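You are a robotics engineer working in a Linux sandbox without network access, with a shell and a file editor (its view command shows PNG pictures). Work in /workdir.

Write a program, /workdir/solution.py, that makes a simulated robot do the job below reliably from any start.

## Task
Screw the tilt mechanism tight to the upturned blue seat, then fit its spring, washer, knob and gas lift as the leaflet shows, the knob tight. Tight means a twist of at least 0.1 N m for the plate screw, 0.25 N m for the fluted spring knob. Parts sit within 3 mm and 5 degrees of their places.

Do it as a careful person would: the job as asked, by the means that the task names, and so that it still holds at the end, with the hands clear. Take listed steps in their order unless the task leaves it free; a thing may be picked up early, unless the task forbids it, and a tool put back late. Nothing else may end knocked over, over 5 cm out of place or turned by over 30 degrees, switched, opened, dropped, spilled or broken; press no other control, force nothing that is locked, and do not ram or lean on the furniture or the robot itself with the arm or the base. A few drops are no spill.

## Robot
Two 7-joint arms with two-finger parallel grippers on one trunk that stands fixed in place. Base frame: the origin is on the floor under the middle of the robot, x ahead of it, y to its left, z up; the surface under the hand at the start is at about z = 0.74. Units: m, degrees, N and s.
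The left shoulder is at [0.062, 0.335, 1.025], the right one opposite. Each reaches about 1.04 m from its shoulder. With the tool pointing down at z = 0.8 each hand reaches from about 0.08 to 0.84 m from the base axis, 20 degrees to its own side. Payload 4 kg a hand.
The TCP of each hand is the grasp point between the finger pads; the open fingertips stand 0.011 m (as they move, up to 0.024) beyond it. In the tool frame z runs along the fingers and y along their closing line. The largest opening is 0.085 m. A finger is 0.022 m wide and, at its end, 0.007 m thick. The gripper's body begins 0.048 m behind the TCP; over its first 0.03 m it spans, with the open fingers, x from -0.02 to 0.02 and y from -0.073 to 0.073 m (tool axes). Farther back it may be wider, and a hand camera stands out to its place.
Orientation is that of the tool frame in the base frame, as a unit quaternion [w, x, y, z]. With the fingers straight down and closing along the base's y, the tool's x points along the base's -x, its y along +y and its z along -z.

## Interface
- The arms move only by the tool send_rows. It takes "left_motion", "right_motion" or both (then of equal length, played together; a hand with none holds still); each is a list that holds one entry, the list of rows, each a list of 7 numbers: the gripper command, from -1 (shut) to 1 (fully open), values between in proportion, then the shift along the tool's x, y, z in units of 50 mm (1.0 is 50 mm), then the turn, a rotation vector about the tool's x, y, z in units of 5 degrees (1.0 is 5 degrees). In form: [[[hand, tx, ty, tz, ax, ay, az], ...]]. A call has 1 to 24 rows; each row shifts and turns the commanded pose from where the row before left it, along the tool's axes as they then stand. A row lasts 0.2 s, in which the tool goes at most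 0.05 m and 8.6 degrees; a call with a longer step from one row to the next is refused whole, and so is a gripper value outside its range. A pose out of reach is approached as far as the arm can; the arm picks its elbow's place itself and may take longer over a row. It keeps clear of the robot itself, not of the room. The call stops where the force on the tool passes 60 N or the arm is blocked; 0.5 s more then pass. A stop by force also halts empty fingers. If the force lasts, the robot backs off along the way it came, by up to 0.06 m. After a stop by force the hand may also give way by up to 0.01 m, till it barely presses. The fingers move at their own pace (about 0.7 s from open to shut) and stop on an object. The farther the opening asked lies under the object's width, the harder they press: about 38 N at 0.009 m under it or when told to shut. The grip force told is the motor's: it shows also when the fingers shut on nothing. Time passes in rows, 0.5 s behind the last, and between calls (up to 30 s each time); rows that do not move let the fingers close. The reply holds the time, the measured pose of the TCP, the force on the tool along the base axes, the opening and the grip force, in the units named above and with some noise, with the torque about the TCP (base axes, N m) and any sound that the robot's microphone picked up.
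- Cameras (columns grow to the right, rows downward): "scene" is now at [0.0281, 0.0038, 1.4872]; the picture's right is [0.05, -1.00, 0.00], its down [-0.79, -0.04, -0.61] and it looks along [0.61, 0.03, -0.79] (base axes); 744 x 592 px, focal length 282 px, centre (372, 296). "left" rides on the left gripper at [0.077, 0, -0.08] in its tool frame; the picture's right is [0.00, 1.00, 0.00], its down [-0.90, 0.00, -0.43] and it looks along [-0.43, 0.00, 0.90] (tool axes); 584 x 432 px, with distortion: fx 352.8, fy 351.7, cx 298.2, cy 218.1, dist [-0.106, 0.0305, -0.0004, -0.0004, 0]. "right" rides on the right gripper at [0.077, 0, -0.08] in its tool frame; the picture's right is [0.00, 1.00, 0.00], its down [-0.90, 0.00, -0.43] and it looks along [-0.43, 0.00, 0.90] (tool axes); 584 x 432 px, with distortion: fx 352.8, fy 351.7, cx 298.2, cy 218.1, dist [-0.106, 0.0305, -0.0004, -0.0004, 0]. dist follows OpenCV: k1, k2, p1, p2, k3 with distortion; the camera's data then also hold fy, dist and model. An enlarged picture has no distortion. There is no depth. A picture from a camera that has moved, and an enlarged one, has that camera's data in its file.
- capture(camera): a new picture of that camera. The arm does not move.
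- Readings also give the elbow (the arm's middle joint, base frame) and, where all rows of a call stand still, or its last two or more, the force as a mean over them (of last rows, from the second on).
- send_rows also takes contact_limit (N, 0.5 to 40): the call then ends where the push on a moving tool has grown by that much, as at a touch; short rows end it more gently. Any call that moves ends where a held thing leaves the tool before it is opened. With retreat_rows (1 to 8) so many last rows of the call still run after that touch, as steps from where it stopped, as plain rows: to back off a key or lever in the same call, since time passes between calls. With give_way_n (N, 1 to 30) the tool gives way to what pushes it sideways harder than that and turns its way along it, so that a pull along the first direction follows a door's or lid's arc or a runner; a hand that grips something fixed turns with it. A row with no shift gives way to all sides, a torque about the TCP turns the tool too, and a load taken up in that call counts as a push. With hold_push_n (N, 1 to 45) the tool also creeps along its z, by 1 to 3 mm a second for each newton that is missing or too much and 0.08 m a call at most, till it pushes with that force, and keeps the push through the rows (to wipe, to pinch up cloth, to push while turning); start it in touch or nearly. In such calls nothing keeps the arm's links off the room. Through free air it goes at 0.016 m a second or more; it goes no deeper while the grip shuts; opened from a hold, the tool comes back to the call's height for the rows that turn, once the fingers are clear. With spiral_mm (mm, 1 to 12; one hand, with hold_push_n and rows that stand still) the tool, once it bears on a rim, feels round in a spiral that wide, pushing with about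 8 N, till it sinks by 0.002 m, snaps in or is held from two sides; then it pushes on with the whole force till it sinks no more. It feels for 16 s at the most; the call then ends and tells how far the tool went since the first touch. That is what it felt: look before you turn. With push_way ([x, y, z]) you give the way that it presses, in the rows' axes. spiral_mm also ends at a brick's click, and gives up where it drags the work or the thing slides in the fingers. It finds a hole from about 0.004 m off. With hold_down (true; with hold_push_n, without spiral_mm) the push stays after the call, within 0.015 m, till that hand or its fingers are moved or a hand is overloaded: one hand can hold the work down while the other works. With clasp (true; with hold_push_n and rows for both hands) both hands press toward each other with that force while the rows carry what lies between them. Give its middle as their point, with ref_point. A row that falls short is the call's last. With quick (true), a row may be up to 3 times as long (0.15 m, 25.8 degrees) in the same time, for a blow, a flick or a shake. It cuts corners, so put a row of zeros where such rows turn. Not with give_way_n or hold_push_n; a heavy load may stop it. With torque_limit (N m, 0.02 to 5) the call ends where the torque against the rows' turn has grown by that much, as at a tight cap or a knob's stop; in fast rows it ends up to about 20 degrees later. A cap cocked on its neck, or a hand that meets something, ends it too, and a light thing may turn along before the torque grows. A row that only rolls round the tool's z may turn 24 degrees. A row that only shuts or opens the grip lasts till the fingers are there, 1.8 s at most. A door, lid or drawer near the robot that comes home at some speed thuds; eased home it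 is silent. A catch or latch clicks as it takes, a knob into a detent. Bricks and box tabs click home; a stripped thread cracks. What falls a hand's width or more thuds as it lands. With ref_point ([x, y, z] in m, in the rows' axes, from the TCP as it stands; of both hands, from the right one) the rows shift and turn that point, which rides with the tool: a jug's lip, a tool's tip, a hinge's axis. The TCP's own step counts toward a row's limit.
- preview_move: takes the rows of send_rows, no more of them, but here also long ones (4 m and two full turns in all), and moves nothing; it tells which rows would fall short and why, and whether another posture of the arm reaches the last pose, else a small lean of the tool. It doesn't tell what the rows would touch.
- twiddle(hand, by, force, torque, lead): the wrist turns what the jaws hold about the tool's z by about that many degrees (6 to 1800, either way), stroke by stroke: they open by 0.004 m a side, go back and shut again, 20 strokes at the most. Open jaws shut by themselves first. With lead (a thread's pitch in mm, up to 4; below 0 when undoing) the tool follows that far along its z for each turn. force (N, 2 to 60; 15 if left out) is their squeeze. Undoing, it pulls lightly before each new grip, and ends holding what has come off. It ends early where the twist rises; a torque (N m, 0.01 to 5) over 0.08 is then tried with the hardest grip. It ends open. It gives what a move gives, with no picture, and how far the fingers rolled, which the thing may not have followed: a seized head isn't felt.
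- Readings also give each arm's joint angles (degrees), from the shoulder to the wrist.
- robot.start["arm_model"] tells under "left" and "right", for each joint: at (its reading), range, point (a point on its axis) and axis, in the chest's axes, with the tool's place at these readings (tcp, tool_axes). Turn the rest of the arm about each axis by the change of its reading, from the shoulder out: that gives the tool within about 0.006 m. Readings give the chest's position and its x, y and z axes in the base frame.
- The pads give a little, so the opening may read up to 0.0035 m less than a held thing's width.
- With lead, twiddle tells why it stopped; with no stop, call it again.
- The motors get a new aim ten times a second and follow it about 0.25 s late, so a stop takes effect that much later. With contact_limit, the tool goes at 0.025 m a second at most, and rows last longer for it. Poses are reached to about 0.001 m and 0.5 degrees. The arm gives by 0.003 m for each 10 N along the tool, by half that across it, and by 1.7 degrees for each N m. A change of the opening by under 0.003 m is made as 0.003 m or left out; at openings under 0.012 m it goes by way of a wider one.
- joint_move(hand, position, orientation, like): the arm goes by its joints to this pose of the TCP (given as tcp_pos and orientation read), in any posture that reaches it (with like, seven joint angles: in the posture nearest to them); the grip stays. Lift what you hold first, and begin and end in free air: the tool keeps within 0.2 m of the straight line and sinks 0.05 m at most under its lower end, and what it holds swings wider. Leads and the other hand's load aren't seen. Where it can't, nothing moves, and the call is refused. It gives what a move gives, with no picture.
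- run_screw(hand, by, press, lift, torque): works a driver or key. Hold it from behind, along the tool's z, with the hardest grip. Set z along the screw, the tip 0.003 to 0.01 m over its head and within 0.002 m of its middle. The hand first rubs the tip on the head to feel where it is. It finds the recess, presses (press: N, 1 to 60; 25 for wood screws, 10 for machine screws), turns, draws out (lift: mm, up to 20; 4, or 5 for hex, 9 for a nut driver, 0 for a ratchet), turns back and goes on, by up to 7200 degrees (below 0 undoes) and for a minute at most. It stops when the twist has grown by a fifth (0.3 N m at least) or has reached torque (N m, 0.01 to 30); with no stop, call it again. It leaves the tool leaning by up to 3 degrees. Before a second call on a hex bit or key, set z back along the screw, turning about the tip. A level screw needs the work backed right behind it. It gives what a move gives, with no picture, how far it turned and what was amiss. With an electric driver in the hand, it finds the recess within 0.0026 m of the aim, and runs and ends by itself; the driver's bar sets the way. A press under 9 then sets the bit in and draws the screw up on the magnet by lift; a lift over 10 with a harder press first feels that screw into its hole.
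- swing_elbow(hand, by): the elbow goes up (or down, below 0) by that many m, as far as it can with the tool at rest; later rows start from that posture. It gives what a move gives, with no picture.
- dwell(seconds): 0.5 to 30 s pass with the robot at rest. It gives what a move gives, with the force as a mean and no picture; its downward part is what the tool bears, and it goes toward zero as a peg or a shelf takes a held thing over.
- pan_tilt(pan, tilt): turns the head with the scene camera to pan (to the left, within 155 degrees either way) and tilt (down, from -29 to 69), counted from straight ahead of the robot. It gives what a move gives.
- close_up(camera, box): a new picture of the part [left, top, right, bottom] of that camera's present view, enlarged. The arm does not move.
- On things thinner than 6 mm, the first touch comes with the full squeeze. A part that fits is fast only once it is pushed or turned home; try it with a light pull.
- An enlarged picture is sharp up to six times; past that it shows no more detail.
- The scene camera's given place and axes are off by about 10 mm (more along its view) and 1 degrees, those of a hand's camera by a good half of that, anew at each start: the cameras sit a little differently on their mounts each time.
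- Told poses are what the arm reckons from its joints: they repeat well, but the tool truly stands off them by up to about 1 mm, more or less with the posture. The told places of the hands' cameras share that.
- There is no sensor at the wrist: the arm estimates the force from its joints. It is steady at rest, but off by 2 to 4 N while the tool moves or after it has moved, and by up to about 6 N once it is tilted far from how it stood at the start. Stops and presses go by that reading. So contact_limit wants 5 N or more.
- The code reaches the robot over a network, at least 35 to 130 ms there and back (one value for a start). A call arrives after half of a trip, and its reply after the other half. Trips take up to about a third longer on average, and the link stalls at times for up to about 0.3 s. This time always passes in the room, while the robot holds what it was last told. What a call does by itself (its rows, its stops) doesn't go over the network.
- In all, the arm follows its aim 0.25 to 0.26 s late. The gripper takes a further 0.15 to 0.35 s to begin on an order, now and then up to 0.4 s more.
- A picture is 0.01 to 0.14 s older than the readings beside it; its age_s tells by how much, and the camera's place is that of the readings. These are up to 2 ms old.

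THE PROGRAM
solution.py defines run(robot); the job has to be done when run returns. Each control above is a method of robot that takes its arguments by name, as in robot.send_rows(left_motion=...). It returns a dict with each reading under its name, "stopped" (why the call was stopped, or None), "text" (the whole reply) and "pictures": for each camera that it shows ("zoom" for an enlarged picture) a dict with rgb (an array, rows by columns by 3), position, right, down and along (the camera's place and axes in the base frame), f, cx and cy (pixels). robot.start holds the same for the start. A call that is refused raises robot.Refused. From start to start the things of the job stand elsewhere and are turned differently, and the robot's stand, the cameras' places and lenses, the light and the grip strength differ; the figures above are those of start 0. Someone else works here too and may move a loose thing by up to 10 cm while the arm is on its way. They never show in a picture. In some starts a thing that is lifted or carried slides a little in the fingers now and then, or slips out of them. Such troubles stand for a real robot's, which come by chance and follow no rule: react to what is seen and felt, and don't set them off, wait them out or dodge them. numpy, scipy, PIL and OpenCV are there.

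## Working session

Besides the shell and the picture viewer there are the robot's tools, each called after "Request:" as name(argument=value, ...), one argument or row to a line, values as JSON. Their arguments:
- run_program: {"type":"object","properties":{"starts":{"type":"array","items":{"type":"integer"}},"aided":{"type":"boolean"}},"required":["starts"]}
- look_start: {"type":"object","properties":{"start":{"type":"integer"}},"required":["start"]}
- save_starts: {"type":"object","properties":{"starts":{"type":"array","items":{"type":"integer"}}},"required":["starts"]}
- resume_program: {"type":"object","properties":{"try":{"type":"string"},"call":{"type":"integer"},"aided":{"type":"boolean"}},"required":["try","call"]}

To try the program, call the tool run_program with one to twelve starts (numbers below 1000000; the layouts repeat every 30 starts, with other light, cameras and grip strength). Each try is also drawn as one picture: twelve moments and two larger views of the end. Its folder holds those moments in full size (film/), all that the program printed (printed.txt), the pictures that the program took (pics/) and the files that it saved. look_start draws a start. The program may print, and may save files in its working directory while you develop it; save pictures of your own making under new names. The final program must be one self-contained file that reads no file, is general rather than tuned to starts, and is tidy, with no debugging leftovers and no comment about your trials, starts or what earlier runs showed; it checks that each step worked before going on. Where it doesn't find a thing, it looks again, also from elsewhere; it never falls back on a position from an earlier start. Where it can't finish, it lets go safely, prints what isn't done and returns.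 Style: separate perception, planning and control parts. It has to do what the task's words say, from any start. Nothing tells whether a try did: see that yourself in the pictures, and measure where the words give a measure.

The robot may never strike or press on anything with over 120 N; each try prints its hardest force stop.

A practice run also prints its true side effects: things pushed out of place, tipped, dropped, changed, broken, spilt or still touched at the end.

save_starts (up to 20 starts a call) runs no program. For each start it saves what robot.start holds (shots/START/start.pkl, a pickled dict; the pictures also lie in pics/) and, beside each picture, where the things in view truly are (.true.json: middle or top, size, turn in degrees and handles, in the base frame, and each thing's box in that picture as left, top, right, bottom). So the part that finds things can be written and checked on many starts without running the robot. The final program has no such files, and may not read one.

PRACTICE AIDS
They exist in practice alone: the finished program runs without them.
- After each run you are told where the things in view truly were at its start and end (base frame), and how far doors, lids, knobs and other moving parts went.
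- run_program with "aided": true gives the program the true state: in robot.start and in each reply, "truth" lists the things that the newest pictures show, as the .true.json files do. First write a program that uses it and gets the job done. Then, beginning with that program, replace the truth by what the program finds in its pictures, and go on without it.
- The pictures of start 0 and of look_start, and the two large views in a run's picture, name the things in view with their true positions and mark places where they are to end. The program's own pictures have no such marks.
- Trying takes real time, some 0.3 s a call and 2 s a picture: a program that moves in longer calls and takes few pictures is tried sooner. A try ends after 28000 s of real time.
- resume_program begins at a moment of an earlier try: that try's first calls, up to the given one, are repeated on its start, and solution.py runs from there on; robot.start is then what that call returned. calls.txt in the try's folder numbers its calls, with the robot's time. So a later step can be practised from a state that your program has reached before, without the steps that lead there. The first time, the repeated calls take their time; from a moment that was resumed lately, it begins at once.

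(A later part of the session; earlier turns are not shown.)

```bash
cd /workdir; cat src/c2_world.py src/c3_grips.py
```

```text
class World:
    """The things that have been found, and what stands round them."""

    def __init__(self):
        self.things = []
        self.fixtures = {"table": block(250, 1400, -1200, 1200, 0, TABLE / MM)}

    def add(self, kind, pose):
        self.things.append(Thing(kind, pose))
        return self.things[-1]

    def surround(self, thing):
        self.fixtures[thing.kind.name] = moved(SURROUNDINGS[thing.kind], thing.pose)

    def all(self, kind):
        return [thing for thing in self.things if thing.kind is kind]

    def obstacles(self, *ignored):
        return joined(*self.fixtures.values(), *(t.shape for t in self.things if t not in ignored))

    def screens(self, decoys=True):
        """What is known and might be mistaken for a small part."""
        parts = [moved(DECOYS, thing.pose) for thing in self.all(MECHANISM) if decoys]
        parts += [thing.shape for thing in self.things if (thing.sure or thing.fitted)
                  and (thing.kind in LOOSE_PARTS or decoys and thing.kind in HOLDERS)]
        return grown(joined(*parts), 1.5 * MM if decoys else 0.5 * MM)

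    def shift_work(self, change):
        """Moves the seat and all that is fitted to it."""
        for thing in self.things:
            if thing.fitted:
                thing.pose = change @ thing.pose

    def ground(self, points):
        """The height of whatever a small thing would rest on."""
        firm = (SEAT, MECHANISM, PARTS_BOARD)
        return height_at(self.obstacles(*(t for t in self.things if t.kind not in firm)), points)

    def free_spots(self, thing, site, count=3):
        """Level places on or round the seat or the parts board with nothing near, the roomiest first."""
        site, (middle, half_x, half_y) = self.all(site)[0].pose, SPARE_ROOM[site]
        spots = site(grid(np.array(middle), half_x, half_y, 0.015).reshape(-1, 3))
        spots[:, 2] = self.ground(spots)
        rim = spots[:, None] + np.array(circle(min(thing.kind.radius, 0.035) + 0.02, 0, 12))
        spots = spots[np.ptp(self.ground(rim), axis=1) < MM]
        space = sum(np.minimum(distance(self.obstacles(thing), spots + height * UP), height)
                    for height in (0.03, 0.06, 0.1))
        chosen = []
        for spot in spots[np.argsort(0.05 * norm(spots - site.p) - space)]:
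            if len(chosen) < count and all(norm(spot - other) > 0.05 for other in chosen):
                chosen.append(spot)
        return chosen


@functools.cache
def hand_cloud(opening):
    """Points on the hand in the tool frame, each with the gap that it should keep."""
    pads, links = finger_shapes(opening)
    parts = [(pads, 4, 0.0), (links, 8, 2.0), (HAND_BODY[1:2], 25, 10.0),
             (np.delete(HAND_BODY, 1, 0), 14, 6.0)]
    return np.vstack([np.insert(skin(shape, spacing * MM), 3, gap * MM, 1)
                      for shape, spacing, gap in parts])


def laden_cloud(opening, kind=None, held=None):
    """The hand's points together with those of what it holds."""
    cloud = hand_cloud(round(opening, 3))
    return cloud if kind is None else np.vstack([cloud, np.insert(held(kind.skin), 3, 0, 1)])


def room(obstacles, cloud, pose):
    """The gap that a cloud has to spare at the pose, up to 30 mm."""
    points = pose(cloud[:, :3])
    extent = np.einsum("nij,nj->ni", np.abs(obstacles[:, 3:12].reshape(-1, 3, 3)),
                       obstacles[:, 12:15]) + 0.04
    near = ((obstacles[:, :3] + extent > points.min(0))
            & (obstacles[:, :3] - extent < points.max(0))).all(1)
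    return min(float((distance(obstacles[near], points) - cloud[:, 3]).min()), 0.03)


def in_sight(camera, points):
    """Whether the points lie well within a hand camera's picture."""
    local = camera.inverse()(points)
    return (np.abs(local[:, :2]) < local[:, 2:] * [0.68, 0.5]).all()


def between(poses, spacing, degrees):
    """Poses along straight moves through the given ones, those included."""
    yield poses[0]
    for a, b in zip(poses, poses[1:]):
        count = int((np.array(a.gap(b)) / (spacing, degrees)).max()) + 1
        yield from (a.toward(b, (k + 1) / count) for k in range(count))


def twist(a, b):
    """The turn about the vertical that brings the axes of a nearest to those of b."""
    change = b.R @ a.R.T
    return bearing([change[0, 0] + change[1, 1], change[1, 0] - change[0, 1]])


def straightened(tool):
    """The same tool pose with the fingers straight down."""
    return Pose(tool.p, tool_axes(twist(Pose(R=tool_axes(0, 0)), tool), 0))


def sweep(points, a, b, degrees):
    """Poses along the points that go from a's axes to b's by that turn about the vertical."""
    lengths = np.r_[0, np.cumsum(norm(np.diff(points, axis=0)) + 1e-6)]
    corners = lengths / lengths[-1]
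    shares = np.unique(np.r_[corners, np.linspace(0, 1, int(abs(degrees) / 40) + 2)].round(4))
    unturned = Pose(b.p, turn(UP, -degrees) @ b.R)
    return [Pose([np.interp(share, corners, coordinate) for coordinate in np.transpose(points)],
                 turn(UP, share * degrees) @ a.toward(unturned, share).R) for share in shares]


def routes(obstacles, cloud, start, goal):
    """Ways from start to goal that rise, cross as low as is clear and come down."""
    short = twist(start, goal)
    turns = [short] + [short - 360 * np.sign(short)] * int(abs(short) > 60)
    near = norm(start.p - goal.p) < 0.07 and abs(short) < 20
    heights = min(start.p[2], goal.p[2]) + np.arange(0, 0.45, 0.02)
    for degrees, clearance in itertools.product(turns, [0.004] if near else [0.022, 0.009]):
        for z, back in itertools.product(heights, (None, 0.0, 0.035)):
            points = [level(pose.p, max(pose.p[2], z)) for pose in (start, goal)]
            if back is not None:
                x = min(start.p[0], goal.p[0]) - back
                points[1:1] = [np.array([x, *point[1:]]) for point in points]
            crossing = sweep(points, start, goal, degrees)
            if all(room(obstacles, cloud, pose) >= clearance for pose in between(crossing, 0.02, 8)):
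                yield crossing + [goal]
                break


class Reach:
    """What one arm can do."""

    ENOUGH = 7.0

    def __init__(self, kinematics):
        self.kinematics = kinematics

    def strain(self, pose):
        """Nought where the arm reaches easily, 1 at the ends of its range."""
        stretch = self.kinematics.stretch(pose)
        return max((stretch - 0.62) / 0.1, (0.36 - stretch) / 0.1, 0.0)

    def follows(self, posture, poses):
        return self.kinematics.follow(posture, poses)[1][0] > self.ENOUGH

    def postures_for(self, poses, near=None):
        """Unlike postures at the first pose from which the arm can go through all, best first."""
        if max(self.strain(pose) for pose in poses) > 1:
            return []
        postures = self.kinematics.postures(poses[0])
        postures = postures[self.kinematics.comfort(postures) > self.ENOUGH]
        if len(postures) == 0:
            return []
        comfort = self.kinematics.follow(postures, poses)[1]
        change = 0 if near is None else np.degrees(np.abs(postures - near).max(1))
        wrist_flipped = postures[:, 5] < 0
        chosen = []
        for k in np.argsort(change / 40 + 12 * wrist_flipped - np.minimum(comfort, 25)):
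            if comfort[k] > self.ENOUGH and all(np.abs(postures[k] - q).max() > 1 for q in chosen):
                chosen.append(postures[k])
        return chosen[:4]

    def attains(self, pose, rise):
        """Whether the arm can come from high up to over the pose, and down to it."""
        return bool(self.postures_for([self.transit(pose), pose.shifted(rise * UP), pose]))

    def toward(self, point):
        return bearing(point - self.kinematics.shoulder)

    def transit(self, pose, height=1.11):
        """The same axes high over everything, where the arm may change its posture."""
        wrist = self.kinematics.shoulder + 0.42 * heading(self.toward(pose.p))
        return Pose(level(wrist + self.kinematics.hand_length * pose.axis, height), pose.R)

    def halts(self, start, goal):
        """Tool poses, each with its posture, in small steps from one posture to another."""
        count = int(np.degrees(np.abs(goal - start).max()) / 28) + 1
        postures = np.linspace(start, goal, count + 1)[1:]
        return list(zip(map(Pose, *self.kinematics.forward(postures)[:2]), postures))

    def glimpses(self, obstacles, cloud, mount, carried, points, tool):
        """Two tool poses near the given one from which the points are seen past what is carried."""
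        away = -unit(level(tool.R @ mount.p, 0))
        options = itertools.product((0, 0.015, 0.03, 0.045, 0.06, -0.02, -0.04, -0.06),
                                    (0, 0.015, 0.03, 0.05),
                                    ((20, -20), (12, -12), (35, 5), (-35, -5), (32, -32),
                                     (46, -46), (75, 42), (-75, -42)))
        for back, up, sides in sorted(options, key=lambda o: abs(o[0]) + 1.2 * o[1]
                                      + MM * norm(np.subtract(o[2], (20, -20)))):
            poses = [tool.shifted(back * away + up * UP + side * MM * tool.R[:, 1]) for side in sides]
            if all(in_sight(pose @ mount, points) and self.strain(pose) < 1
                   and room(obstacles, cloud, pose) > 0.003
                   and not hidden(joined(obstacles, moved(carried, pose)), points, pose(mount.p)).any()
                   for pose in poses):
                return poses
        return []

    def stands(self, obstacles, screens, cloud, mount, point, size, least, offsets, pitches):
        """Tool poses from which the camera sees the point, at offsets (sideways, back) in m."""
        options = itertools.product(enumerate(pitches), (0, 30, -30, 60, -60, 100, -100, 180),
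                                    (0.0, 0.03, 0.06, 0.1))
        for (_, pitch), yaw, more in sorted(
                options, key=lambda o: o[0][0] * 0.6 + abs(o[1]) / 50 + o[2] / 0.035):
            yaw += self.toward(point) + 180 * (pitches[0] < 0)
            axes = tool_axes(yaw, pitch)
            middle = Pose(point - axes @ mount(UP * (least + more)), axes)
            poses = [middle.shifted(side * axes[:, 1] + back * heading(yaw)) for side, back in offsets]
            eyes = [(pose @ mount).p for pose in poses]
            if (max(self.strain(pose) for pose in poses) < 1
                    and all(room(obstacles, cloud, pose) > 0.012 for pose in between(poses, 0.03, 9))
                    and not any(hidden(screens, point[None] + size * unit(eye - point), eye)[0]
                                for eye in eyes)
                    and self.postures_for(poses)):
                return poses
        raise Failure("there is no place to look from")


# ---- Grips, and how to take a round thing from one pose to another ----

class Grip:
    """A way to hold a thing: the tool's pose in its frame, and the point that the pads pinch."""

    def __init__(self, pivot, axes, inset, width, aside=0.0, play=10.0, cost=0.0):
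        self.pivot, self.cost = np.array(pivot, float) * MM, cost
        self.width, self.opening = width * MM, min((width + play) * MM, WIDEST)
        self.pinch = np.array([aside * MM, 0, pad_rear(self.width) + PAD_LENGTH - inset * MM])
        self.tool = Pose(self.pivot - axes @ self.pinch, axes)


MECHANISM_GRIPS = [Grip([0, -15, 13], tool_axes(-90, pitch), 4.5, 58, play=18, cost=pitch / 60)
                   for pitch in (12, 19, 26)]
STANDING_GRIPS = {DRIVER: Grip([0, 0, 132], tool_axes(0, 45), 16, 42, play=28),
                  GAS_LIFT: Grip([0, 0, 131], tool_axes(0, 45), 12, 49, play=30)}


def fallen_grips(kind, pitches):
    grips = [Grip([0, 0, height], tool_axes(0, pitch), inset, kind.width / MM, 0, play, cost)
             for pitch in pitches for height in (150, 135, 175)
             for inset, play, cost in ((9, 30, 0), (4, 20, 1))]
    return [grip for grip in grips if room(kind.shape, laden_cloud(grip.opening), grip.tool) > -MM]


@functools.cache
def fitting_grips(kind):
    """Grips that leave the foot free to go into a hole or over the stud."""
    pitches = [0] + [sign * pitch for pitch in (15, 25, 30, 35, 41, 47, 53) for sign in (1, -1)]
    if kind in FALLEN.values():
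        return fallen_grips(kind, (45, 54, 62))
    if kind is SCREW:
        return [Grip([0, 0, 21.6], tool_axes(0, pitch), 3.0, 11, aside, play, cost + 0.1 * bool(aside))
                for pitch in pitches if pitch >= -15
                for aside in (0, 7.5, -7.5) for play, cost in ((10, 0), (5, 0.5))]
    height, inset = {SPRING: (31, 10), WASHER: (3.5, 2.6), KNOB: (30, 11)}[kind]
    return [Grip([0, 0, height], tool_axes(0, pitch), inset, kind.width / MM, aside, 14, abs(aside) / 20)
            for pitch in pitches for aside in ((0, 7, -7) if kind is WASHER else (0,))]


@functools.cache
def loose_grips(kind):
    """Grips that serve to lay a thing down somewhere else."""
    pitches = [sign * pitch for pitch in (45, 60, 75, 90, 110, 135, 160) for sign in (1, -1)]
    if kind in FALLEN.values():
        return fallen_grips(kind, pitches)
    if kind is not SCREW:
        return [Grip(kind.middle / MM + (kind is KNOB) * 8 * UP, tool_axes(0, pitch),
                     2.6 if kind is WASHER else 8, kind.width / MM, 0, 14) for pitch in pitches]
    sideways = [Grip([0, 0, height], turn(X, skew) @ tool_axes(0, pitch), inset, width, aside, play,
                     cost + abs(skew) / 15)
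                for height, inset, width in ((21.6, 3.2, 11), (10, 2.2, 6)) for pitch in pitches
                for aside in (0, 7.5, -7.5) for play, cost in ((10, 0), (5, 0.5))
                for skew in ((0, 20, -20) if abs(pitch) in (75, 90) else (0,))]
    lengthwise = [Grip([0, 0, 12], turn(X, roll) @ tool_axes(yaw + skew, 0), 3.4, 24.5, aside, 7,
                       1.5 + abs(skew) / 15 + abs(aside) / 10)
                  for roll in (81, 100, 62) for yaw in (0, 180) for skew in (0, 16, -16)
                  for aside in (0, 6, -6, 8.5, -8.5)]
    return lengthwise + [grip for grip in sideways if room(
        kind.shape, laden_cloud(grip.opening), grip.tool) > MM and (grip.width > 0.01 or room(
            kind.shape, laden_cloud(grip.width + 3 * MM), grip.tool) > 0)]


def turned_round(pose, step=15):
    """A round thing's pose at all turns about its axis, starting with its y level."""
    side = np.cross(UP, pose.axis) if 3 < pose.tilt < 177 else np.cross(pose.axis, X)
    side = unit(side)
    axes = np.column_stack([np.cross(side, pose.axis), side, pose.axis])
    return [Pose(pose.p, axes @ turn(UP, a)) for a in range(0, 360, step)]


def alike(thing):
    """The poses that a round thing may be taken to have; some are the same either way up."""
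    poses = [thing.pose]
    if thing.kind in (SPRING, WASHER):
        poses.append(thing.pose.turned(turn(thing.pose.R[:, 0], 180), thing.middle))
    return poses


def hand_poses(reach, obstacles, grip, poses, count):
    """The best few (cost, tool pose) for a grip on a thing at any of the poses."""
    axes = np.array([pose.R for pose in poses]) @ grip.tool.R
    leans, rolls = np.degrees([np.arccos(np.clip(-axes[:, 2, 2], -1, 1)),
                               np.arcsin(np.clip(np.abs(axes[:, 2, 1]), 0, 1))])
    options = []
    for k in np.flatnonzero((leans < 63) & (rolls < 35)):
        tool = poses[k] @ grip.tool
        strain = reach.strain(tool)
        if strain < 1:
            options.append((grip.cost / 2 + (leans[k] / 45) ** 2 + (rolls[k] / 15) ** 2 + strain ** 2,
                            tool))
    cloud, found = laden_cloud(grip.opening), []
    for cost, tool in sorted(options, key=lambda option: option[0]):
        spare = room(obstacles, cloud, tool.shifted(1.2 * MM * UP))
        if spare > 0 and all(room(obstacles, cloud, tool.shifted(z * UP)) > 0 for z in (0.012, 0.035)):
            found.append((cost + 1.5 / (1 + spare / MM), tool))
            if len(found) == count:
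                break
    return found


Transfer = collections.namedtuple("Transfer", "cost side thing grip take leave")


def plan_transfer(reaches, world, things, grips, goals, rise, limit=np.inf):
    """The cheapest way to take one of the things to one of the goals, or None.

    rise is how far over the goal the thing has to arrive. Grips that have failed cost more.
    """
    leaves, options = {}, []
    for (side, reach), thing in itertools.product(reaches.items(), things):
        obstacles = world.obstacles(thing)
        poses = [pose for start in alike(thing) for pose in turned_round(start)]
        for grip in grips:
            takes = hand_poses(reach, obstacles, grip, poses, 4)
            if takes and (side, grip) not in leaves:
                leaves[side, grip] = hand_poses(reach, obstacles, grip, goals, 6)
            doubt = 0.4 * len(thing.failed) + 1.5 * thing.failed.count(grip)
            options += [Transfer(doubt + first + second + abs(twist(take, leave)) / 300,
                                 side, thing, grip, take, leave)
                        for first, take in takes for second, leave in leaves[side, grip]]
    attains = functools.cache(lambda side, pose, rise: reaches[side].attains(pose, rise))
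    for option in sorted(options, key=lambda option: option.cost):
        if (option.cost < limit and attains(option.side, option.take, 0.035)
                and attains(option.side, option.leave, rise)):
            return option
    return None


def resting_poses(reach, world, thing, site):
    """Poses at free spots from which an arm can easily take a thing up again."""
    kind, poses = thing.kind, []
    tilt = 90 if kind is not SCREW else np.clip(thing.pose.tilt - 55, 81, None)
    for spot in world.free_spots(thing, site):
        if kind in (SPRING, WASHER, KNOB) and thing.pose.tilt < 120:
            poses.append(Pose(spot))
            continue
        for yaw in (0, 35, -35) + (75, -75) * (kind in FALLEN.values()):
            pose = lying(spot, reach.toward(spot) + 180 + yaw, tilt)
            pose = pose if kind in FALLEN.values() else leaning(kind, spot, pose.axis)
            poses.append(pose.shifted((spot[2] + MM - pose(kind.skin)[:, 2].min()) * UP))
    return [pose for pose in poses if distance(world.obstacles(thing), pose(kind.skin)).min() > -MM]


def plan_fitting(reaches, world, things, goal, rise):
    """The next move toward having one of the things at the goal (or None), and whether it is the last.

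    A thing that cannot go there directly is first laid down by the parts board, where it can be
    taken better; if that has not helped, at a place from which the goal is known to be in reach.
    """
    kind = things[0].kind

    def to_goal(choice):
        return plan_transfer(reaches, world, choice, fitting_grips(kind),
                             [goal] if kind is FALLEN_DRIVER else turned_round(goal), rise)

    def to_rest(thing, poses):
        return plan_transfer(reaches, world, [thing], loose_grips(kind) + fitting_grips(kind),
                             [turned for pose in poses for turned in turned_round(pose)],
                             0.012) if poses else None

    direct = to_goal(things)
    if direct and direct.cost < 4.5 + direct.thing.moves:
        return direct, True
    for thing, site in itertools.product([thing for thing in things if thing.moves], SPARE_ROOM):
        onward = to_goal([Thing(kind, pose) for reach in reaches.values()
                          for pose in resting_poses(reach, world, thing, site)])
        plan = onward and onward.cost < 3.5 + thing.moves and to_rest(thing, [onward.thing.pose])
        if plan:
            return plan, False
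    plans = [to_rest(thing, resting_poses(reaches["right"], world, thing, PARTS_BOARD))
             for thing in things if thing.moves <= min(other.moves for other in things) + 1]
    if any(plans):
        return min(filter(None, plans), key=lambda plan: plan.cost + plan.thing.moves), False
    return direct, True


def plan_turn(reach, obstacles, grip, poses, rise, wishes=()):
    """The easiest tool pose for a grip on a thing at any of the poses that meets most wishes."""
    best = None
    for _, tool in hand_poses(reach, obstacles, grip, poses, 14):
        if reach.attains(tool, rise):
            met = [bool(wish(tool)) for wish in wishes]
            if all(met):
                return tool
            if best is None or met > best[0]:
                best = met, tool
    if best is None:
        raise Failure("the place is out of reach")
    return best[1]


def plan_stroke(reaches, obstacles, knob):
    """The arm, the grip and the tool poses of a long clockwise stroke round the knob's axis."""
    for pitch, span in ((0, 150), (-12, 120), (-20, 120), (12, 90), (-28, 90), (20, 60), (-36, 60)):
        grip = Grip([0, 0, 30], tool_axes(0, pitch), 11, 53, play=15)
        strokes = [(side, [Pose(knob, turn(UP, first - a)) @ grip.tool for a in range(0, span + 1, 30)])
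                   for side in reaches for first in range(0, 360, 20)]
        strokes.sort(key=lambda stroke: max(map(reaches[stroke[0]].strain, stroke[1])))
        for side, poses in strokes:
            if (max(map(reaches[side].strain, poses)) < 0.9
                    and all(room(obstacles, laden_cloud(grip.opening), pose) > 0 for pose in poses)
                    and reaches[side].postures_for([poses[0].shifted(0.04 * UP), *poses])):
                return side, grip, poses
    raise Failure("the knob is out of reach")
```

```bash
cd /workdir; cat src/b3_models.py src/b4_find.py
```

```text
# ---- The kinds of things. Each has its frame's origin at its foot and z pointing up. ----

class Kind:
    """What is known of a kind of thing: its shape, its edges and its colours.

    details(eye) gives edges beyond those of the solids, all of which count unless edged says
    which; marks lists (points, feature, weight) for a rough search by colour. A round thing may
    lean at any of the tilts, and lies on a flat at one of the rests; mask names a feature that
    gives its silhouette.
    """

    def __init__(self, name, shape, spacing, marks=(), details=None, edged=None, width=0.0,
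                 tilts=(0,), rests=(0,), mask=None):
        self.name, self.shape, self.spacing, self.width = name, shape, spacing * MM, width * MM
        self.tilts, self.rests, self.mask = tilts, rests, mask
        self.marks = [(np.array(points) * MM, feature, weight) for points, feature, weight in marks]
        self.details, self.edged = details, shape if edged is None else edged
        self.skin = skin(shape, 2 * self.spacing)
        low, high = self.skin.min(0), self.skin.max(0)
        self.length, self.middle = high[2], level([0, 0], (low[2] + high[2]) / 2)
        self.radius = norm(self.skin - self.middle).max()

    def outline(self, eye):
        """The edges that are seen from an eye placed in the thing's own frame."""
        parts = [solid_edges(solid, eye, self.spacing) for solid in self.edged]
        parts += [self.details(eye)] if self.details else []
        outline = np.vstack(parts)
        return outline[~hidden(self.shape, outline[:, :3], eye)]


def circle(radius, z, count=8):
    return [radius * heading(a) + z * UP for a in np.arange(count) * 360 / count]


def lattice(xs, ys, zs):
    return list(itertools.product(xs, ys, zs))


def face_rings(*rings, count=16):
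    """Details that are circles about the axis, given as (radius, height) in mm."""
    return lambda eye: np.vstack([ring(z * MM * UP, radius * MM, count) for radius, z in rings])


PLATE_THICKNESS, KNOB_PITCH = 0.003, 0.00125
HOLES = np.array([[50, 87.5, 0], [72, -87.5, 0], [-50, 87.5, 0], [-72, -87.5, 0]]) * MM
PLATE_HALF = np.array([[61.5, 101.7], [63.5, 72.5], [39.5, 42.2], [39.5, -32.5],
                       [84.6, -72.2], [84.6, -101.7]]) * MM
RACK_HOLES = np.array(lattice([-75], (-66, -22, 22, 66), [9])) * MM
SOCKET_TOP, STUD_TOP = np.array([0, 32.3, 56]) * MM, np.array([0, -53.6, 98]) * MM


def hole_edges(eye, centre=np.zeros(3), count=10):
    """What is seen of a hole in the plate: all of its top and the far half of its foot."""
    return np.vstack([ring(centre + 2.7 * MM * UP, 0.004, 2 * count),
                      ring(centre + 0.3 * MM * UP, 0.004, count, 0, bearing(eye - centre) + 100, 160)])


def all_hole_edges(eye, count=10):
    return np.vstack([hole_edges(eye, hole, count) for hole in HOLES])


def stud_edges(eye):
    return np.vstack([flanks(STUD_TOP, 0.004, 0.048, STUD_TOP[2] - 0.002, eye, 10),
                      ring(STUD_TOP, 0.003, 8, 0, bearing(eye - STUD_TOP) + 100, 160)])


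def plate_edges(eye, count=10, spacing=0.006):
    parts = [all_hole_edges(eye, count)]
    corners = np.vstack([PLATE_HALF, PLATE_HALF[::-1] * [-1, 1]])
    for a, b in zip(corners, np.roll(corners, -1, 0)):
        facing = np.dot([a[1] - b[1], b[0] - a[0]], eye[:2] - a) > 0
        z = 0 if facing else PLATE_THICKNESS
        parts.append(line(level(a, z), level(b, z), int(norm(b - a) / spacing) + 1))
    return np.vstack(parts)


def mechanism_edges(eye):
    return np.vstack([plate_edges(eye, 4), stud_edges(eye),
                      ring(SOCKET_TOP, 0.0195, 12), ring(SOCKET_TOP, 0.0165, 12)])


def corner_edges(eye, hole, empty=True):
    """The plate's edges near a hole, and the hole itself if it is empty."""
    plate = plate_edges(eye, 0, 0.006 if empty else 0.002)
    return np.vstack([hole_edges(eye, hole, 10 * empty), plate[norm(plate[:, :3] - hole) < 0.026]])


def socket_edges(eye):
    return np.vstack([ring(SOCKET_TOP, 0.0195, 24), ring(SOCKET_TOP, 0.0165, 24),
                      flanks(SOCKET_TOP, 0.0195, 0.034, 0.054, eye, 6)])


def head_edges(eye):
    """The bright top of an upright screw, seen steeply."""
    return ring(0.0228 * UP, 0.0054, 32, -1)


def bore_edges(centre=np.zeros(3), count=16):
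    return ring(centre - 0.65 * MM * UP, 0.0034, count, 1)


def insert_edges(eye):
    return np.vstack([part for hole in HOLES for part in (ring(hole, 0.0068, 16), bore_edges(hole))])


def bit_edges(eye, count=8):
    return flanks(np.zeros(3), 0.9 * MM, 0.3 * MM, 6.5 * MM, eye, count, 2.9 * MM)


def rack_edges(eye):
    return np.vstack([ring(hole, 3.15 * MM, 6, 1) for hole in RACK_HOLES])


NOTHING = joined()

SEAT = Kind(
    "seat", block(-174, 174, -192, 192, -55, -0.3, 100), 20,
    [(lattice((-120, 0, 120), (-140, -50, 50, 140), [0]), "grey", 1.0),
     (lattice([-172], (-100, -50, 0, 50), [-25]), "blue", 0.3),
     (lattice((-200, 200), (-90, 0, 90), [-30]) + lattice((-90, 0, 90), (-215, 215), [-30]),
      "grey", -0.6)],
    insert_edges, NOTHING)
MECHANISM = Kind(
    "tilt mechanism",
    joined(block(-63, 63, 70, 101.5, 0, 2.7), block(-39, 39, -72, 72, 0, 2.7),
           block(-84, 84, -101.5, -70, 0, 2.7), block(-26, 26, -71, 67, 0, 28, 5),
           drum(19.3, 20, 55.8, 0, 32.3), drum(11.4, 20, 36, 0, -53.6),
           drum(3.8, 20, 97.8, 0, -53.6), block(26, 125, 32, 42, 10, 34),
           block(118, 166, 21, 53, 18, 38)), 6,
    [(lattice((-50, 0, 50), [88], [3]) + lattice((-70, -30, 30, 70), [-85], [3])
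      + lattice((-25, 25), (-40, 0, 40), [15]) + [[142, 37, 32]], "black", 1.0),
     (lattice((-65, 65), (-15, 15), [0]) + lattice((-40, 40), (-113, 113), [0])
      + [[-100, -85, 0], [100, -85, 0], [-80, 88, 0], [80, 88, 0]], "black", -1.0)],
    mechanism_edges, NOTHING, width=58)
DECOYS = joined(MECHANISM.shape[[4, 5, 6]], *(drum(4, 0, 3, *hole[:2] / MM) for hole in HOLES))
PARTS_BOARD = Kind(
    "parts board",
    joined(block(-100, 100, -100, 100, -9, -0.5), block(-89.5, -60.5, -88, 88, -5, 8.7, 2),
           drum(10.5, -5, 8, -10, 60), drum(9, -5, 9, -10, -60), drum(3, -5, 18, -10, -60)), 10,
    [(lattice((-88, -45, 25, 88), (-88, -30, 30, 88), [0]), "brown", 1.0),
     (lattice((-115, 115), (-60, 0, 60), [-9]) + lattice((-60, 0, 60), (-115, 115), [-9]),
      "brown", -1.0)],
    rack_edges, block(-100, 100, -100, 100, -9, -0.5))
DRIVER = Kind(
    "electric driver",
    joined(block(-21, 21, -21, 21, 114, 220, 7), drum(0.5, 0, 8), drum(3, 7, 23), drum(3.2, 22, 95),
           drum(14, 97, 120), block(-27, 17, -4, 4, 97, 107)), 5,
    [(lattice((-20, 20), (-12, 12), (130, 165, 205)), "blue", 1.0),
     (lattice([-26], [0], (99, 105)), "red", 0.7), (lattice([0], (-32, 32), (95, 110)), "red", -0.3),
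     (lattice([-35], (-40, -10, 20), (15, 50)), "brown", 0.6),
     (lattice([-35], [70], (15, 40)), "brown", -0.3)],
    bit_edges, width=42)
GAS_LIFT = Kind(
    "gas lift", joined(drum(13.2, 0, 110), drum(24.5, 107.5, 245)), 6,
    [(circle(12, 115, 4) + circle(12, 175, 4) + circle(12, 235, 4), "black", 1.0),
     (circle(55, 130) + circle(55, 210) + circle(20, 290, 4) + circle(20, 45, 4), "black", -1.0)],
    width=50)
SCREW = Kind(
    "screw", joined(drum(2.1, 0, 3), drum(2.85, 1, 21), drum(5.45, 20, 22.9), drum(3.6, 21, 24)), 1.3,
    [(circle(3, 12, 4), "metal", 1.0), (circle(19, 12), "metal", -0.6)],
    width=11, tilts=(0, 17, 35, 52, 67, 82, 97, 112, 180), rests=(81.3, 180), mask="metal")
SPRING = Kind(
    "spring", joined(drum(14.6, 0, 41.5), drum(17, 2.3, 39.2)), 4,
    [(circle(12, 21), "metal", 0.8), (circle(9, 21), "white", -0.5),
     (circle(36, 21), "metal", -0.8), (circle(36, 21), "white", 0.3)],
    face_rings((12, 0), (12, 41.5)), width=35, tilts=(0, 18, 36, 54, 72, 90), rests=(0, 90))
WASHER = Kind(
    "washer", drum(20.1, 0, 6.5), 3.5,
    [(circle(13, 6), "white", 1.0), (circle(27, 6), "white", -1.0)],
    face_rings((4.3, 0), (4.3, 6.5), count=12), width=40, tilts=(0, 14, 28, 45, 65))
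KNOB = Kind(
    "knob", joined(drum(18.5, 0, 20), drum(25.8, 14.5, 44.3)), 4,
    [(circle(14, 28) + [[0, 0, 28]], "black", 1.0), (circle(42, 28), "black", -1.0)],
    face_rings((11.2, 44.4)), width=54, tilts=(0, 18, 54, 72, 90, 108, 162, 180), rests=(0, 180))
# The tall things once they have fallen over; their marks are counted from the middle of the body.
BODY = 0.17 * UP
FALLEN_DRIVER, FALLEN_LIFT = (Kind(
    kind.name, kind.shape[:5], 5,
    [(lattice([0], (-10, 10), (-40, -13, 13, 40)), colour, 1.0),
     (lattice([0], (-42, 42), (-40, 0, 40)) + lattice([0], (-16, 16), (-88, 88)), colour, -1.0)],
    width=width, rests=rolls) for kind, colour, width, rolls in (
        (DRIVER, "blue", 42, (0, 45)), (GAS_LIFT, "black", 49, (0,))))
FALLEN = {DRIVER: FALLEN_DRIVER, GAS_LIFT: FALLEN_LIFT}

# How many there are of each small part, and how deep the tall things stand in their holders.
LOOSE_PARTS = {SCREW: 4, SPRING: 1, WASHER: 1, KNOB: 1}
HOLDERS = {DRIVER: 0.064, GAS_LIFT: 0.040}
# What stands round the things that are looked for, each in that thing's frame.
SURROUNDINGS = {
    SEAT: joined(block(210, 420, -220, 220, -55, 215), block(240, 500, -600, 600, -55, 70)),
    MECHANISM: block(-95, 235, -115, 115, -9, -0.5),
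    GAS_LIFT: drum(26, 0, 40),
    DRIVER: joined(block(-37, 37, -140, 54, -6, 64), drum(18, 64, 192, 0, -86))}
# Where a small thing may be laid down: the middle and the half sizes of a patch in each frame.
SPARE_ROOM = {SEAT: ((-0.115, 0, 0), 0, 0.06), PARTS_BOARD: ((0.015, -0.07, 0), 0.075, 0.15)}


class Thing:
    """One thing of a kind, where it was last seen; home is where a tall one stands in its holder."""

    def __init__(self, kind, pose):
        self.kind, self.pose, self.home = kind, pose, pose
        self.sure = self.fitted = False
        self.lost_at = None
        self.failed, self.moves = [], 0

    @property
    def shape(self):
        return moved(self.kind.shape, self.pose)

    @property
    def middle(self):
        return self.pose(self.kind.middle)


# ---- Finding things: by colour first, then by their edges ----

def colour_score(views, kind, places, rotation):
    """How well the pictures' colours suit the thing with its origin at each of the places."""
    total = 0
    for points, feature, weight in kind.marks:
        spots = places[..., None, :] + points @ rotation.T
        value = seen = 0
        for view in views:
            uv = view.project(spots)
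            inside = view.inside(uv)
            value = value + (sample(view.feature(feature, places.mean((0, 1))), uv) * inside).sum(-1)
            seen = seen + inside.sum(-1)
        total = total + weight * value / np.maximum(seen, 0.7 * len(points) * (weight > 0) + 1e-6)
    return total


def likely_poses(views, kind, places, rotations, count=1, apart=3):
    """The best places of a grid by colour, each with its best rotation and its score."""
    scores = np.array([colour_score(views, kind, places, rotation) for rotation in rotations])
    best = scores.max(0)
    peaks = np.argwhere(best >= ndimage.maximum_filter(best, 2 * apart + 1))
    chosen = []
    for i, j in sorted(peaks.tolist(), key=lambda cell: -best[tuple(cell)]):
        if len(chosen) < count and all(max(abs(i - a), abs(j - b)) > apart for a, b in chosen):
            chosen.append((i, j))
    return [(Pose(places[i, j], rotations[scores[:, i, j].argmax()]), float(best[i, j]))
            for i, j in chosen]


def try_poses(views, outline, poses, offsets, cell):
    """Each pose at the one of the offsets where its outline meets most edges, best first."""
    totals = np.zeros((len(poses), len(offsets)))
    normals = np.array([heading(22.5 * k)[:2] for k in range(8)])
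    for view in views:
        outlines = [placed(outline(pose.inverse()(view.eye)), pose) for pose in poses]
        anchor = view.middle_of(outlines[0][:, :3])
        pitch = view.pixels(cell, anchor)
        shifts = np.round((view.project(anchor + offsets) - view.project(anchor)) / pitch).astype(int)
        traces = [trace(view, lines) for lines in outlines]
        cells = [np.round(uv.clip(-view.size, 2 * view.size) / pitch).astype(int) for uv, _, _ in traces]
        low = np.vstack(cells).min(0) + shifts.min(0)
        size = np.vstack(cells).max(0) + shifts.max(0) + 1 - low
        uv = (np.stack(np.indices(size), -1) + low) * pitch
        steps = [np.tanh(view.contrast(uv, normal, False, 0.45 * pitch) / 0.15) for normal in normals]
        merit = np.array([steps[k] - 0.5 * steps[k - 4] for k in range(8)])
        windows = np.lib.stride_tricks.sliding_window_view(merit, np.ptp(shifts, axis=0) + 1, (1, 2))
        for total, at, (_, normal, _) in zip(totals, cells, traces):
            ways = np.round(np.degrees(np.arctan2(normal[:, 1], normal[:, 0])) / 22.5).astype(int)
            scores = windows[(ways % 8, *(at + shifts.min(0) - low).T)].sum(0)
            total += scores[tuple((shifts - shifts.min(0)).T)] / np.sqrt(len(at))
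    order = np.argsort(-totals.max(1))
    return [poses[k].shifted(offsets[totals[k].argmax()]) for k in order]


def edge_merit(view, lines, width, full):
    """For each sample of outlines, how much better the edges run along it than across it."""
    uv, normal, _ = trace(view, lines)
    along, square = (np.tanh(view.contrast(uv, way, False, width) / full)
                     for way in (normal, normal[..., ::-1] * [1, -1]))
    return along - 0.5 * square


def try_shifts(views, outline, pose, offsets, cell):
    """The pose at the one of the offsets where its outline, in true perspective, meets most edges."""
    total = 0
    for view in views:
        lines = placed(outline(pose.inverse()(view.eye)), pose)
        width = 0.45 * view.pixels(cell, view.middle_of(lines[:, :3]))
        shifted = lines + np.pad(offsets, ((0, 0), (0, 6)))[:, None]
        total = total + edge_merit(view, shifted, width, 0.15).sum(1)
    return pose.shifted(offsets[total.argmax()])


def box_offsets(half, pitch):
    ticks = [np.arange(-round(h / pitch), round(h / pitch) + 1) * pitch for h in half]
    return np.array(list(itertools.product(*ticks)))


def fit_pose(views, outline, pose, spread, reaches, pivot=None):
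    """Refines a pose within a spread (mm and degrees, about the pivot's axes) and reaches (mm)."""
    pivot = pivot or pose
    inner = pivot.inverse() @ pose
    local = {view: placed(outline(pose.inverse()(view.eye)), inner) for view in views}
    spread = np.maximum(spread, 1e-3) * np.repeat([MM, np.radians(1)], 3)
    x, _ = fit_outline(views, lambda x, view: placed(local[view], pivot.nudged(x)),
                       np.zeros(6), spread, np.array(reaches) * MM, 0.15)
    return pivot.nudged(x) @ inner


def evidence(views, outline, pose, blur):
    """How much better the edges run along the outline than across it: mean and weighted sum."""
    merits = []
    for view in views:
        lines = placed(outline(pose.inverse()(view.eye)), pose)
        width = view.pixels(blur, view.middle_of(lines[:, :3]))
        merits.append(edge_merit(view, lines, width, 0.12)[view.shows(lines[:, :3])])
    merits = np.concatenate(merits)
    return merits.sum() / max(len(merits), 20), merits.sum() / np.sqrt(max(len(merits), 20))


def leaning(kind, middle, axis):
    """The pose of a round thing from its middle and its axis."""
    rotation = swing(UP, axis)
    return Pose(middle - rotation @ kind.middle, rotation)


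def axes_at(tilts, step):
    """Directions at the given tilts from upright, about step degrees apart."""
    counts = [max(round(360 * np.sin(np.radians(tilt)) / step), 1) for tilt in tilts]
    return [turn(UP, 360 * k / count) @ turn(Y, tilt) @ UP
            for tilt, count in zip(tilts, counts) for k in range(count)]


def above(kind, height):
    """The outline of a thing that stands in a holder of that height."""
    def outline(eye):
        whole = kind.outline(eye)
        return whole[whole[:, 2] > height]
    return outline


def find_level(views, kind, guess, half, yaw, outline=None, by_colour=True):
    """The pose of a thing that stands level near the guess, and its evidence."""
    outline, pose, cell = outline or kind.outline, guess, 2 * MM
    if by_colour and kind is not SEAT:
        rotations = [turn(UP, a) @ guess.R for a in np.linspace(-yaw, yaw, 2 * (yaw // 5) + 1)]
        pose = likely_poses(views, kind, grid(guess.p, half, half, 2 * cell), rotations)[0][0]
        half, yaw = 0.024, min(yaw, 8)
    step = np.degrees(1.5 * cell / norm(kind.skin[:, :2]).max())
    angles = np.linspace(-yaw, yaw, 2 * round(yaw / step) + 1)
    poses = [pose.turned(turn(UP, a), pose.p) for a in angles]
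    pose = try_poses(views, outline, poses, box_offsets([half, half, 0], cell), cell)[0]
    results = []
    for pose in (pose, try_shifts(views, outline, pose, box_offsets([0.036, 0.036, 0], cell), cell)):
        for reaches in ([4, 2.5], [1.5, 1]):
            pose = fit_pose(views, outline, pose, [5, 5, 1, 0, 0, min(yaw, 3)], reaches)
        pose = Pose(level(pose.p, guess.p[2]), turn(UP, pose.yaw))
        results.append((pose, evidence(views, outline, pose, 1.0 * MM)[0]))
    return max(results, key=lambda result: result[1])


def find_flat(views, guess, outline, finer=None):
    """The exact pose of the seat or the plate from close views, and its evidence."""
    pose = guess
    for half in (0.012, 0.003):
        poses = [pose.turned(turn(UP, a), pose.p) for a in np.linspace(-350, 350, 13) * half]
        pose = try_poses(views, outline, poses, box_offsets([half, half, 0], MM), MM)[0]
    for model, reaches in ((outline, [2, 1, 0.6]), (finer or outline, [0.6, 0.45, 0.35])):
        pose = fit_pose(views, model, pose, [3, 3, 0, 0, 0, 1], reaches)
    return (Pose(level(pose.p, guess.p[2]), turn(UP, pose.yaw)),
            evidence(views, outline, pose, 0.25 * MM)[0])


def find_near(views, outline, pose, half, cell):
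    """The pose, shifted by up to half (mm along the base's axes) onto the edges, and its evidence."""
    if not views:
        return pose, 0.0
    pose = try_shifts(views, outline, pose, box_offsets(np.array(half) * MM, cell * MM), cell * MM)
    pose = fit_pose(views, outline, pose, np.r_[np.minimum(half, 1.5), 0, 0, 0],
                    cell * np.array([1.6, 1, 0.6]), Pose(pose.p))
    return pose, evidence(views, outline, pose, 0.3 * cell * MM)[0]


def find_hole(views, mechanism, hole, empty=True):
    """The plate's pose near one of its holes; the height comes from the weave of the seat."""
    points = grid(mechanism(hole), 0.045, 0.045, 0.7 * MM).reshape(-1, 3)
    points = points[distance(moved(MECHANISM.shape, mechanism), points) > 0.008]
    for view in views:
        points = points[view.shows(points)]
    rises = np.arange(-30, 31) * 0.1 * MM
    if len(views) == 2 and len(points) > 300:
        a, b = (view.weave(points + rises[:, None, None] * UP) for view in views)
        match = (a * b).sum(1) / (norm(a) * norm(b) + 1e-9)
        mechanism = mechanism.shifted(rises[match.argmax()] * UP * (match.max() > 0.25))
    if not empty:
        views = [view.without(moved(drum(7.5, 3, 14), Pose(mechanism(hole)))) for view in views]
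    return find_near(views, lambda eye: corner_edges(eye, hole, empty), mechanism, [8, 8, 0], 0.8)


def find_weave(bare_views, bare_seat, views, mechanism):
    """The seat's pose under the mechanism, from how its weave lay round the near holes, or None."""
    pitch, reach, bores = 0.2 * MM, 100, []

    def overlap(a, b):
        middle = tuple(slice(n // 2 - reach, n // 2 + reach + 1) for n in a.shape)
        return signal.correlate(b, a, "same", "fft")[middle]

    for bare, view, hole in zip(bare_views, views, HOLES[2:]):
        patch = grid(hole, 0.045, 0.045, pitch)
        old = bare.weave(bare_seat(patch)).astype(float)
        new = view.without(grown(moved(MECHANISM.shape, mechanism), 2 * MM)).weave(mechanism(patch))
        power = overlap(old ** 2, 1.0 * (new != 0)) * overlap(1.0 * (old != 0), new ** 2)
        match = overlap(old, new) / np.sqrt(np.maximum(power, 0.1 * power.max() + 1e-9))
        if match.max() < 0.56:
            return None
        shift = pitch * (np.array(np.unravel_index(match.argmax(), match.shape)) - reach)
        bores.append(mechanism(hole + level(shift, 0)))
    axes = turn(UP, bearing(bores[0] - bores[1]) - bearing(HOLES[2] - HOLES[3]))
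    return Pose(np.mean(bores, 0) - axes @ HOLES[2:].mean(0), axes)


def find_stud(views, mechanism):
    return find_near(views, stud_edges, mechanism, [8, 8, 1.6], 0.8)


def find_socket(views, mechanism):
    return find_near(views, socket_edges, mechanism, [8, 8, 1.6], 0.8)


def settle(views, masks, kind, pose, spread, outline=None, pivot=None):
    """Fits a round thing, first to its silhouette: the pose, its evidence and how much is seen."""
    outline, step = outline or kind.outline, kind.spacing / MM
    for pictures, reaches in ((masks, [1.2, 0.7]), (masks, [0.45]), (views, [0.5, 0.4, 0.27])):
        pose = fit_pose(pictures, outline, pose, spread, step * np.array(reaches),
                        Pose(pose(kind.middle if pivot is None else pivot)))
    fine = evidence(views, outline, pose, 0.12 * kind.spacing)
    coarse = evidence(masks, outline, pose, 0.27 * kind.spacing)
    return pose, (fine[0] + coarse[0]) / 2, (fine[1] + coarse[1]) / 2


def at_tilt(kind, pose, tilt):
    """The pose of a round thing with the same middle and heading at another tilt."""
    return leaning(kind, pose(kind.middle), turn(UP, bearing(pose.axis)) @ turn(Y, tilt) @ UP)


def sunk(kind, pose, ground):
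    """How far the thing reaches under the ground, its outermost millimetres not counted."""
    points = pose(kind.skin)
    under = np.min([ground(points + offset) for offset in circle(1.5 * MM, 0, 4)], 0)
    return (under - points[:, 2]).max()


def credit(views, kind, pose, ground):
    """From 0 to 1, whether a thing that has a mask stands out of the ground, fills it and no more."""
    if not kind.mask:
        return 1.0

    def masked(points):
        return np.concatenate([
            sample(view.feature(kind.mask, pose.p), view.project(points))[view.shows(points)]
            for view in views])

    axis = pose(np.linspace(0.08, 0.92, 11)[:, None] * kind.length * UP)
    inside = np.minimum(masked(axis[axis[:, 2] > ground(axis)]) / 0.75, 1)
    outside = masked(pose(kind.middle + np.array(circle(0.8 * kind.width, MM, 12))))
    return (ramp(inside.sum() / max(len(inside), 3 * len(views)), 0.7, 0.95)
            * ramp(outside.sum() / max(len(outside), 1), 0.8, 0.5)
            * ramp(sunk(kind, pose, ground), 0.016, 0.011))


def distinct(poses, count, degrees):
    chosen = []
    for pose in poses:
        if len(chosen) < count and all(angle(pose.axis, other.axis) > degrees for other in chosen):
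            chosen.append(pose)
    return chosen


def find_round(views, kind, middle, ground, holes=()):
    """The best pose of a round thing with its middle near a point, and its evidence.

    Poses that rest plainly on the ground, or in one of the rack's holes, count for more than
    free ones, and those that reach under the ground for less.
    """
    masks = [view.of_feature(kind.mask, middle) for view in views] if kind.mask else views
    poses = [leaning(kind, middle, axis) for axis in axes_at(kind.tilts, 15)]
    cell, play = min(0.8 * kind.spacing, 2 * MM), 2 * kind.spacing / MM
    poses = try_poses(masks, kind.outline, poses, box_offsets([0.008, 0.008, 0.012], cell), cell)
    free = [settle(views, masks, kind, pose, [play] * 3 + [8] * 3) for pose in distinct(poses, 6, 14)]
    free.sort(key=lambda result: -result[2])
    results = [(pose, merit, amount * (1 - 0.3 * ramp(sunk(kind, pose, ground), 2 * MM, 8 * MM)))
               for pose, merit, amount in free]
    for rest in kind.rests:
        for pose in [pose for pose, _, _ in free if abs(pose.tilt - rest) < 25][:2]:
            pose = at_tilt(kind, pose, rest)
            pose = pose.shifted((np.median(ground(pose(kind.skin))) - pose(kind.skin)[:, 2].min()) * UP)
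            pose, merit, amount = settle(views, masks, kind, pose, [play, play, 0.4, 0, 0, 8])
            results.append((pose, merit, amount * (1.08 if sunk(kind, pose, ground) < 2 * MM else 0.9)))
    for hole in holes:
        if norm((hole - middle)[:2]) < 0.015:
            head, offsets = above(kind, 0.009), box_offsets([3 * MM, 3 * MM, 0], cell)
            pose = try_poses(masks, head, [Pose(hole - 0.009 * UP)], offsets, cell)[0]
            pose, merit, amount = settle(views, masks, kind, pose, [1.5, 1.5, 0.4, 2, 2, 0], head, 0.021 * UP)
            results.append((pose, merit, 1.05 * amount))
    shares = [credit(views, kind, pose, ground) for pose, _, _ in results]
    best = int(np.argmax([share * amount for share, (_, _, amount) in zip(shares, results)]))
    return results[best][0], shares[best] * results[best][1]


def find_held(view, kind, pose, pivot):
    """The pose of a held thing that may have slid or swung; its y is the jaws' closing line."""
    cell = min(0.8 * kind.spacing, 1.5 * MM)
    step = np.degrees(2 * cell / kind.length)
    poses = [pose.turned(turn(pose.R[:, 1], a * step) @ turn(pose.R[:, 0], b * step), pose(pivot))
             for a in range(-5, 6) for b in (range(-2, 3) if kind is SCREW else [0])]
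    slide = unit(np.cross(pose.R[:, 1], pose(pivot) - view.eye))
    offsets = np.arange(-6, 7)[:, None] * cell * slide
    others = distinct(try_poses([view], kind.outline, poses, offsets, cell), 4, 0.9 * step)
    doubts = [0.0] + [0.06 + 0.004 * angle(other.axis, pose.axis) for other in others]
    results = []
    for fitted, doubt in zip([pose, *others], doubts):
        for reaches in ([1.5, 1.0], [0.6, 0.4]):
            fitted = fit_pose([view], kind.outline, fitted, [0.18, 0.08, 0.18, 0.25, 0.4, 0],
                              cell / MM * np.array(reaches), fitted @ Pose(pivot))
        results.append((fitted, evidence([view], kind.outline, fitted, 0.2 * cell)[0] - doubt))
    return max(results, key=lambda result: result[1])


def find_slid(view, kind, pose, pivot):
    """The pose of a tall thing that may have slid or swung far between the jaws, and its evidence."""
    rough = []
    for degrees in range(-36, 37, 4):
        swung = pose.turned(turn(pose.R[:, 1], degrees), pose(pivot))
        for slide in np.arange(-0.02, kind.length - pivot[2], 0.03):
            slid = try_shifts([view], kind.outline, swung.shifted(-slide * swung.axis),
                              box_offsets([0.004, 0, 0.016], 2 * MM) @ swung.R.T, 2.5 * MM)
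            rough.append((evidence([view], kind.outline, slid, 0.8 * MM)[1] * (1 - abs(degrees) / 150), slid))
    results = [find_held(view, kind, slid, slid.inverse()(pose(pivot)))
               for _, slid in sorted(rough, key=lambda result: -result[0])[:3]]
    return max(results, key=lambda result: result[1] - 0.004 * angle(result[0].axis, pose.axis))


def find_bit(views, pose, pivot):
    """The exact pose of the held driver, from the lower edge of its body and the tip of its bit."""
    pivot, bit = pose(pivot), functools.partial(bit_edges, count=12)
    edge = line([-0.017, -0.013, 0.1143], [-0.017, 0.013, 0.1143], 12)
    for half in (0.009, 0.003):
        pose = try_shifts(views[:1], lambda eye: edge, pose,
                          box_offsets([0, 0, 0.007], 0.5 * MM) @ pose.R.T, 1.2 * MM)
        tip = try_shifts(views, bit, pose, box_offsets([half, 0.003, 0], 0.4 * MM) @ pose.R.T, 0.9 * MM)
        pose = pose.turned(swing(pose.p - pivot, tip.p - pivot), pivot)
    return pose, evidence(views[1:], bit, pose, 0.3 * MM)[0]


def lying(body, way, tilt=90, roll=0):
    """The pose of a tall thing with the middle of its body at a point and its top toward a way."""
    axes = turn(UP, way) @ turn(Y, tilt) @ turn(UP, roll)
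    return Pose(body - axes @ BODY, axes)


def find_lying(views, kind, body, way):
    """The pose of a fallen thing that lies about there and either way round, and its evidence."""
    poses = [lying(body, way + ends + aside, tilt, roll) for ends in (0, 180) for aside in range(-15, 16, 5)
             for tilt in range(60, 121, 6) for roll in kind.rests]
    poses = try_poses(views, kind.outline, poses, box_offsets([0.021, 0.021, 0.036], 3 * MM), 3 * MM)
    results = []
    for pose in distinct(poses, 6, 4):
        for reaches in ([6, 4], [3, 2], [1.5, 1]):
            pose = fit_pose(views, kind.outline, pose, [4, 4, 6, 3, 3, 15], reaches, pose @ Pose(BODY))
        results.append((pose, evidence(views, kind.outline, pose, 0.8 * MM)[0]))
    return max(results, key=lambda result: result[1])
```

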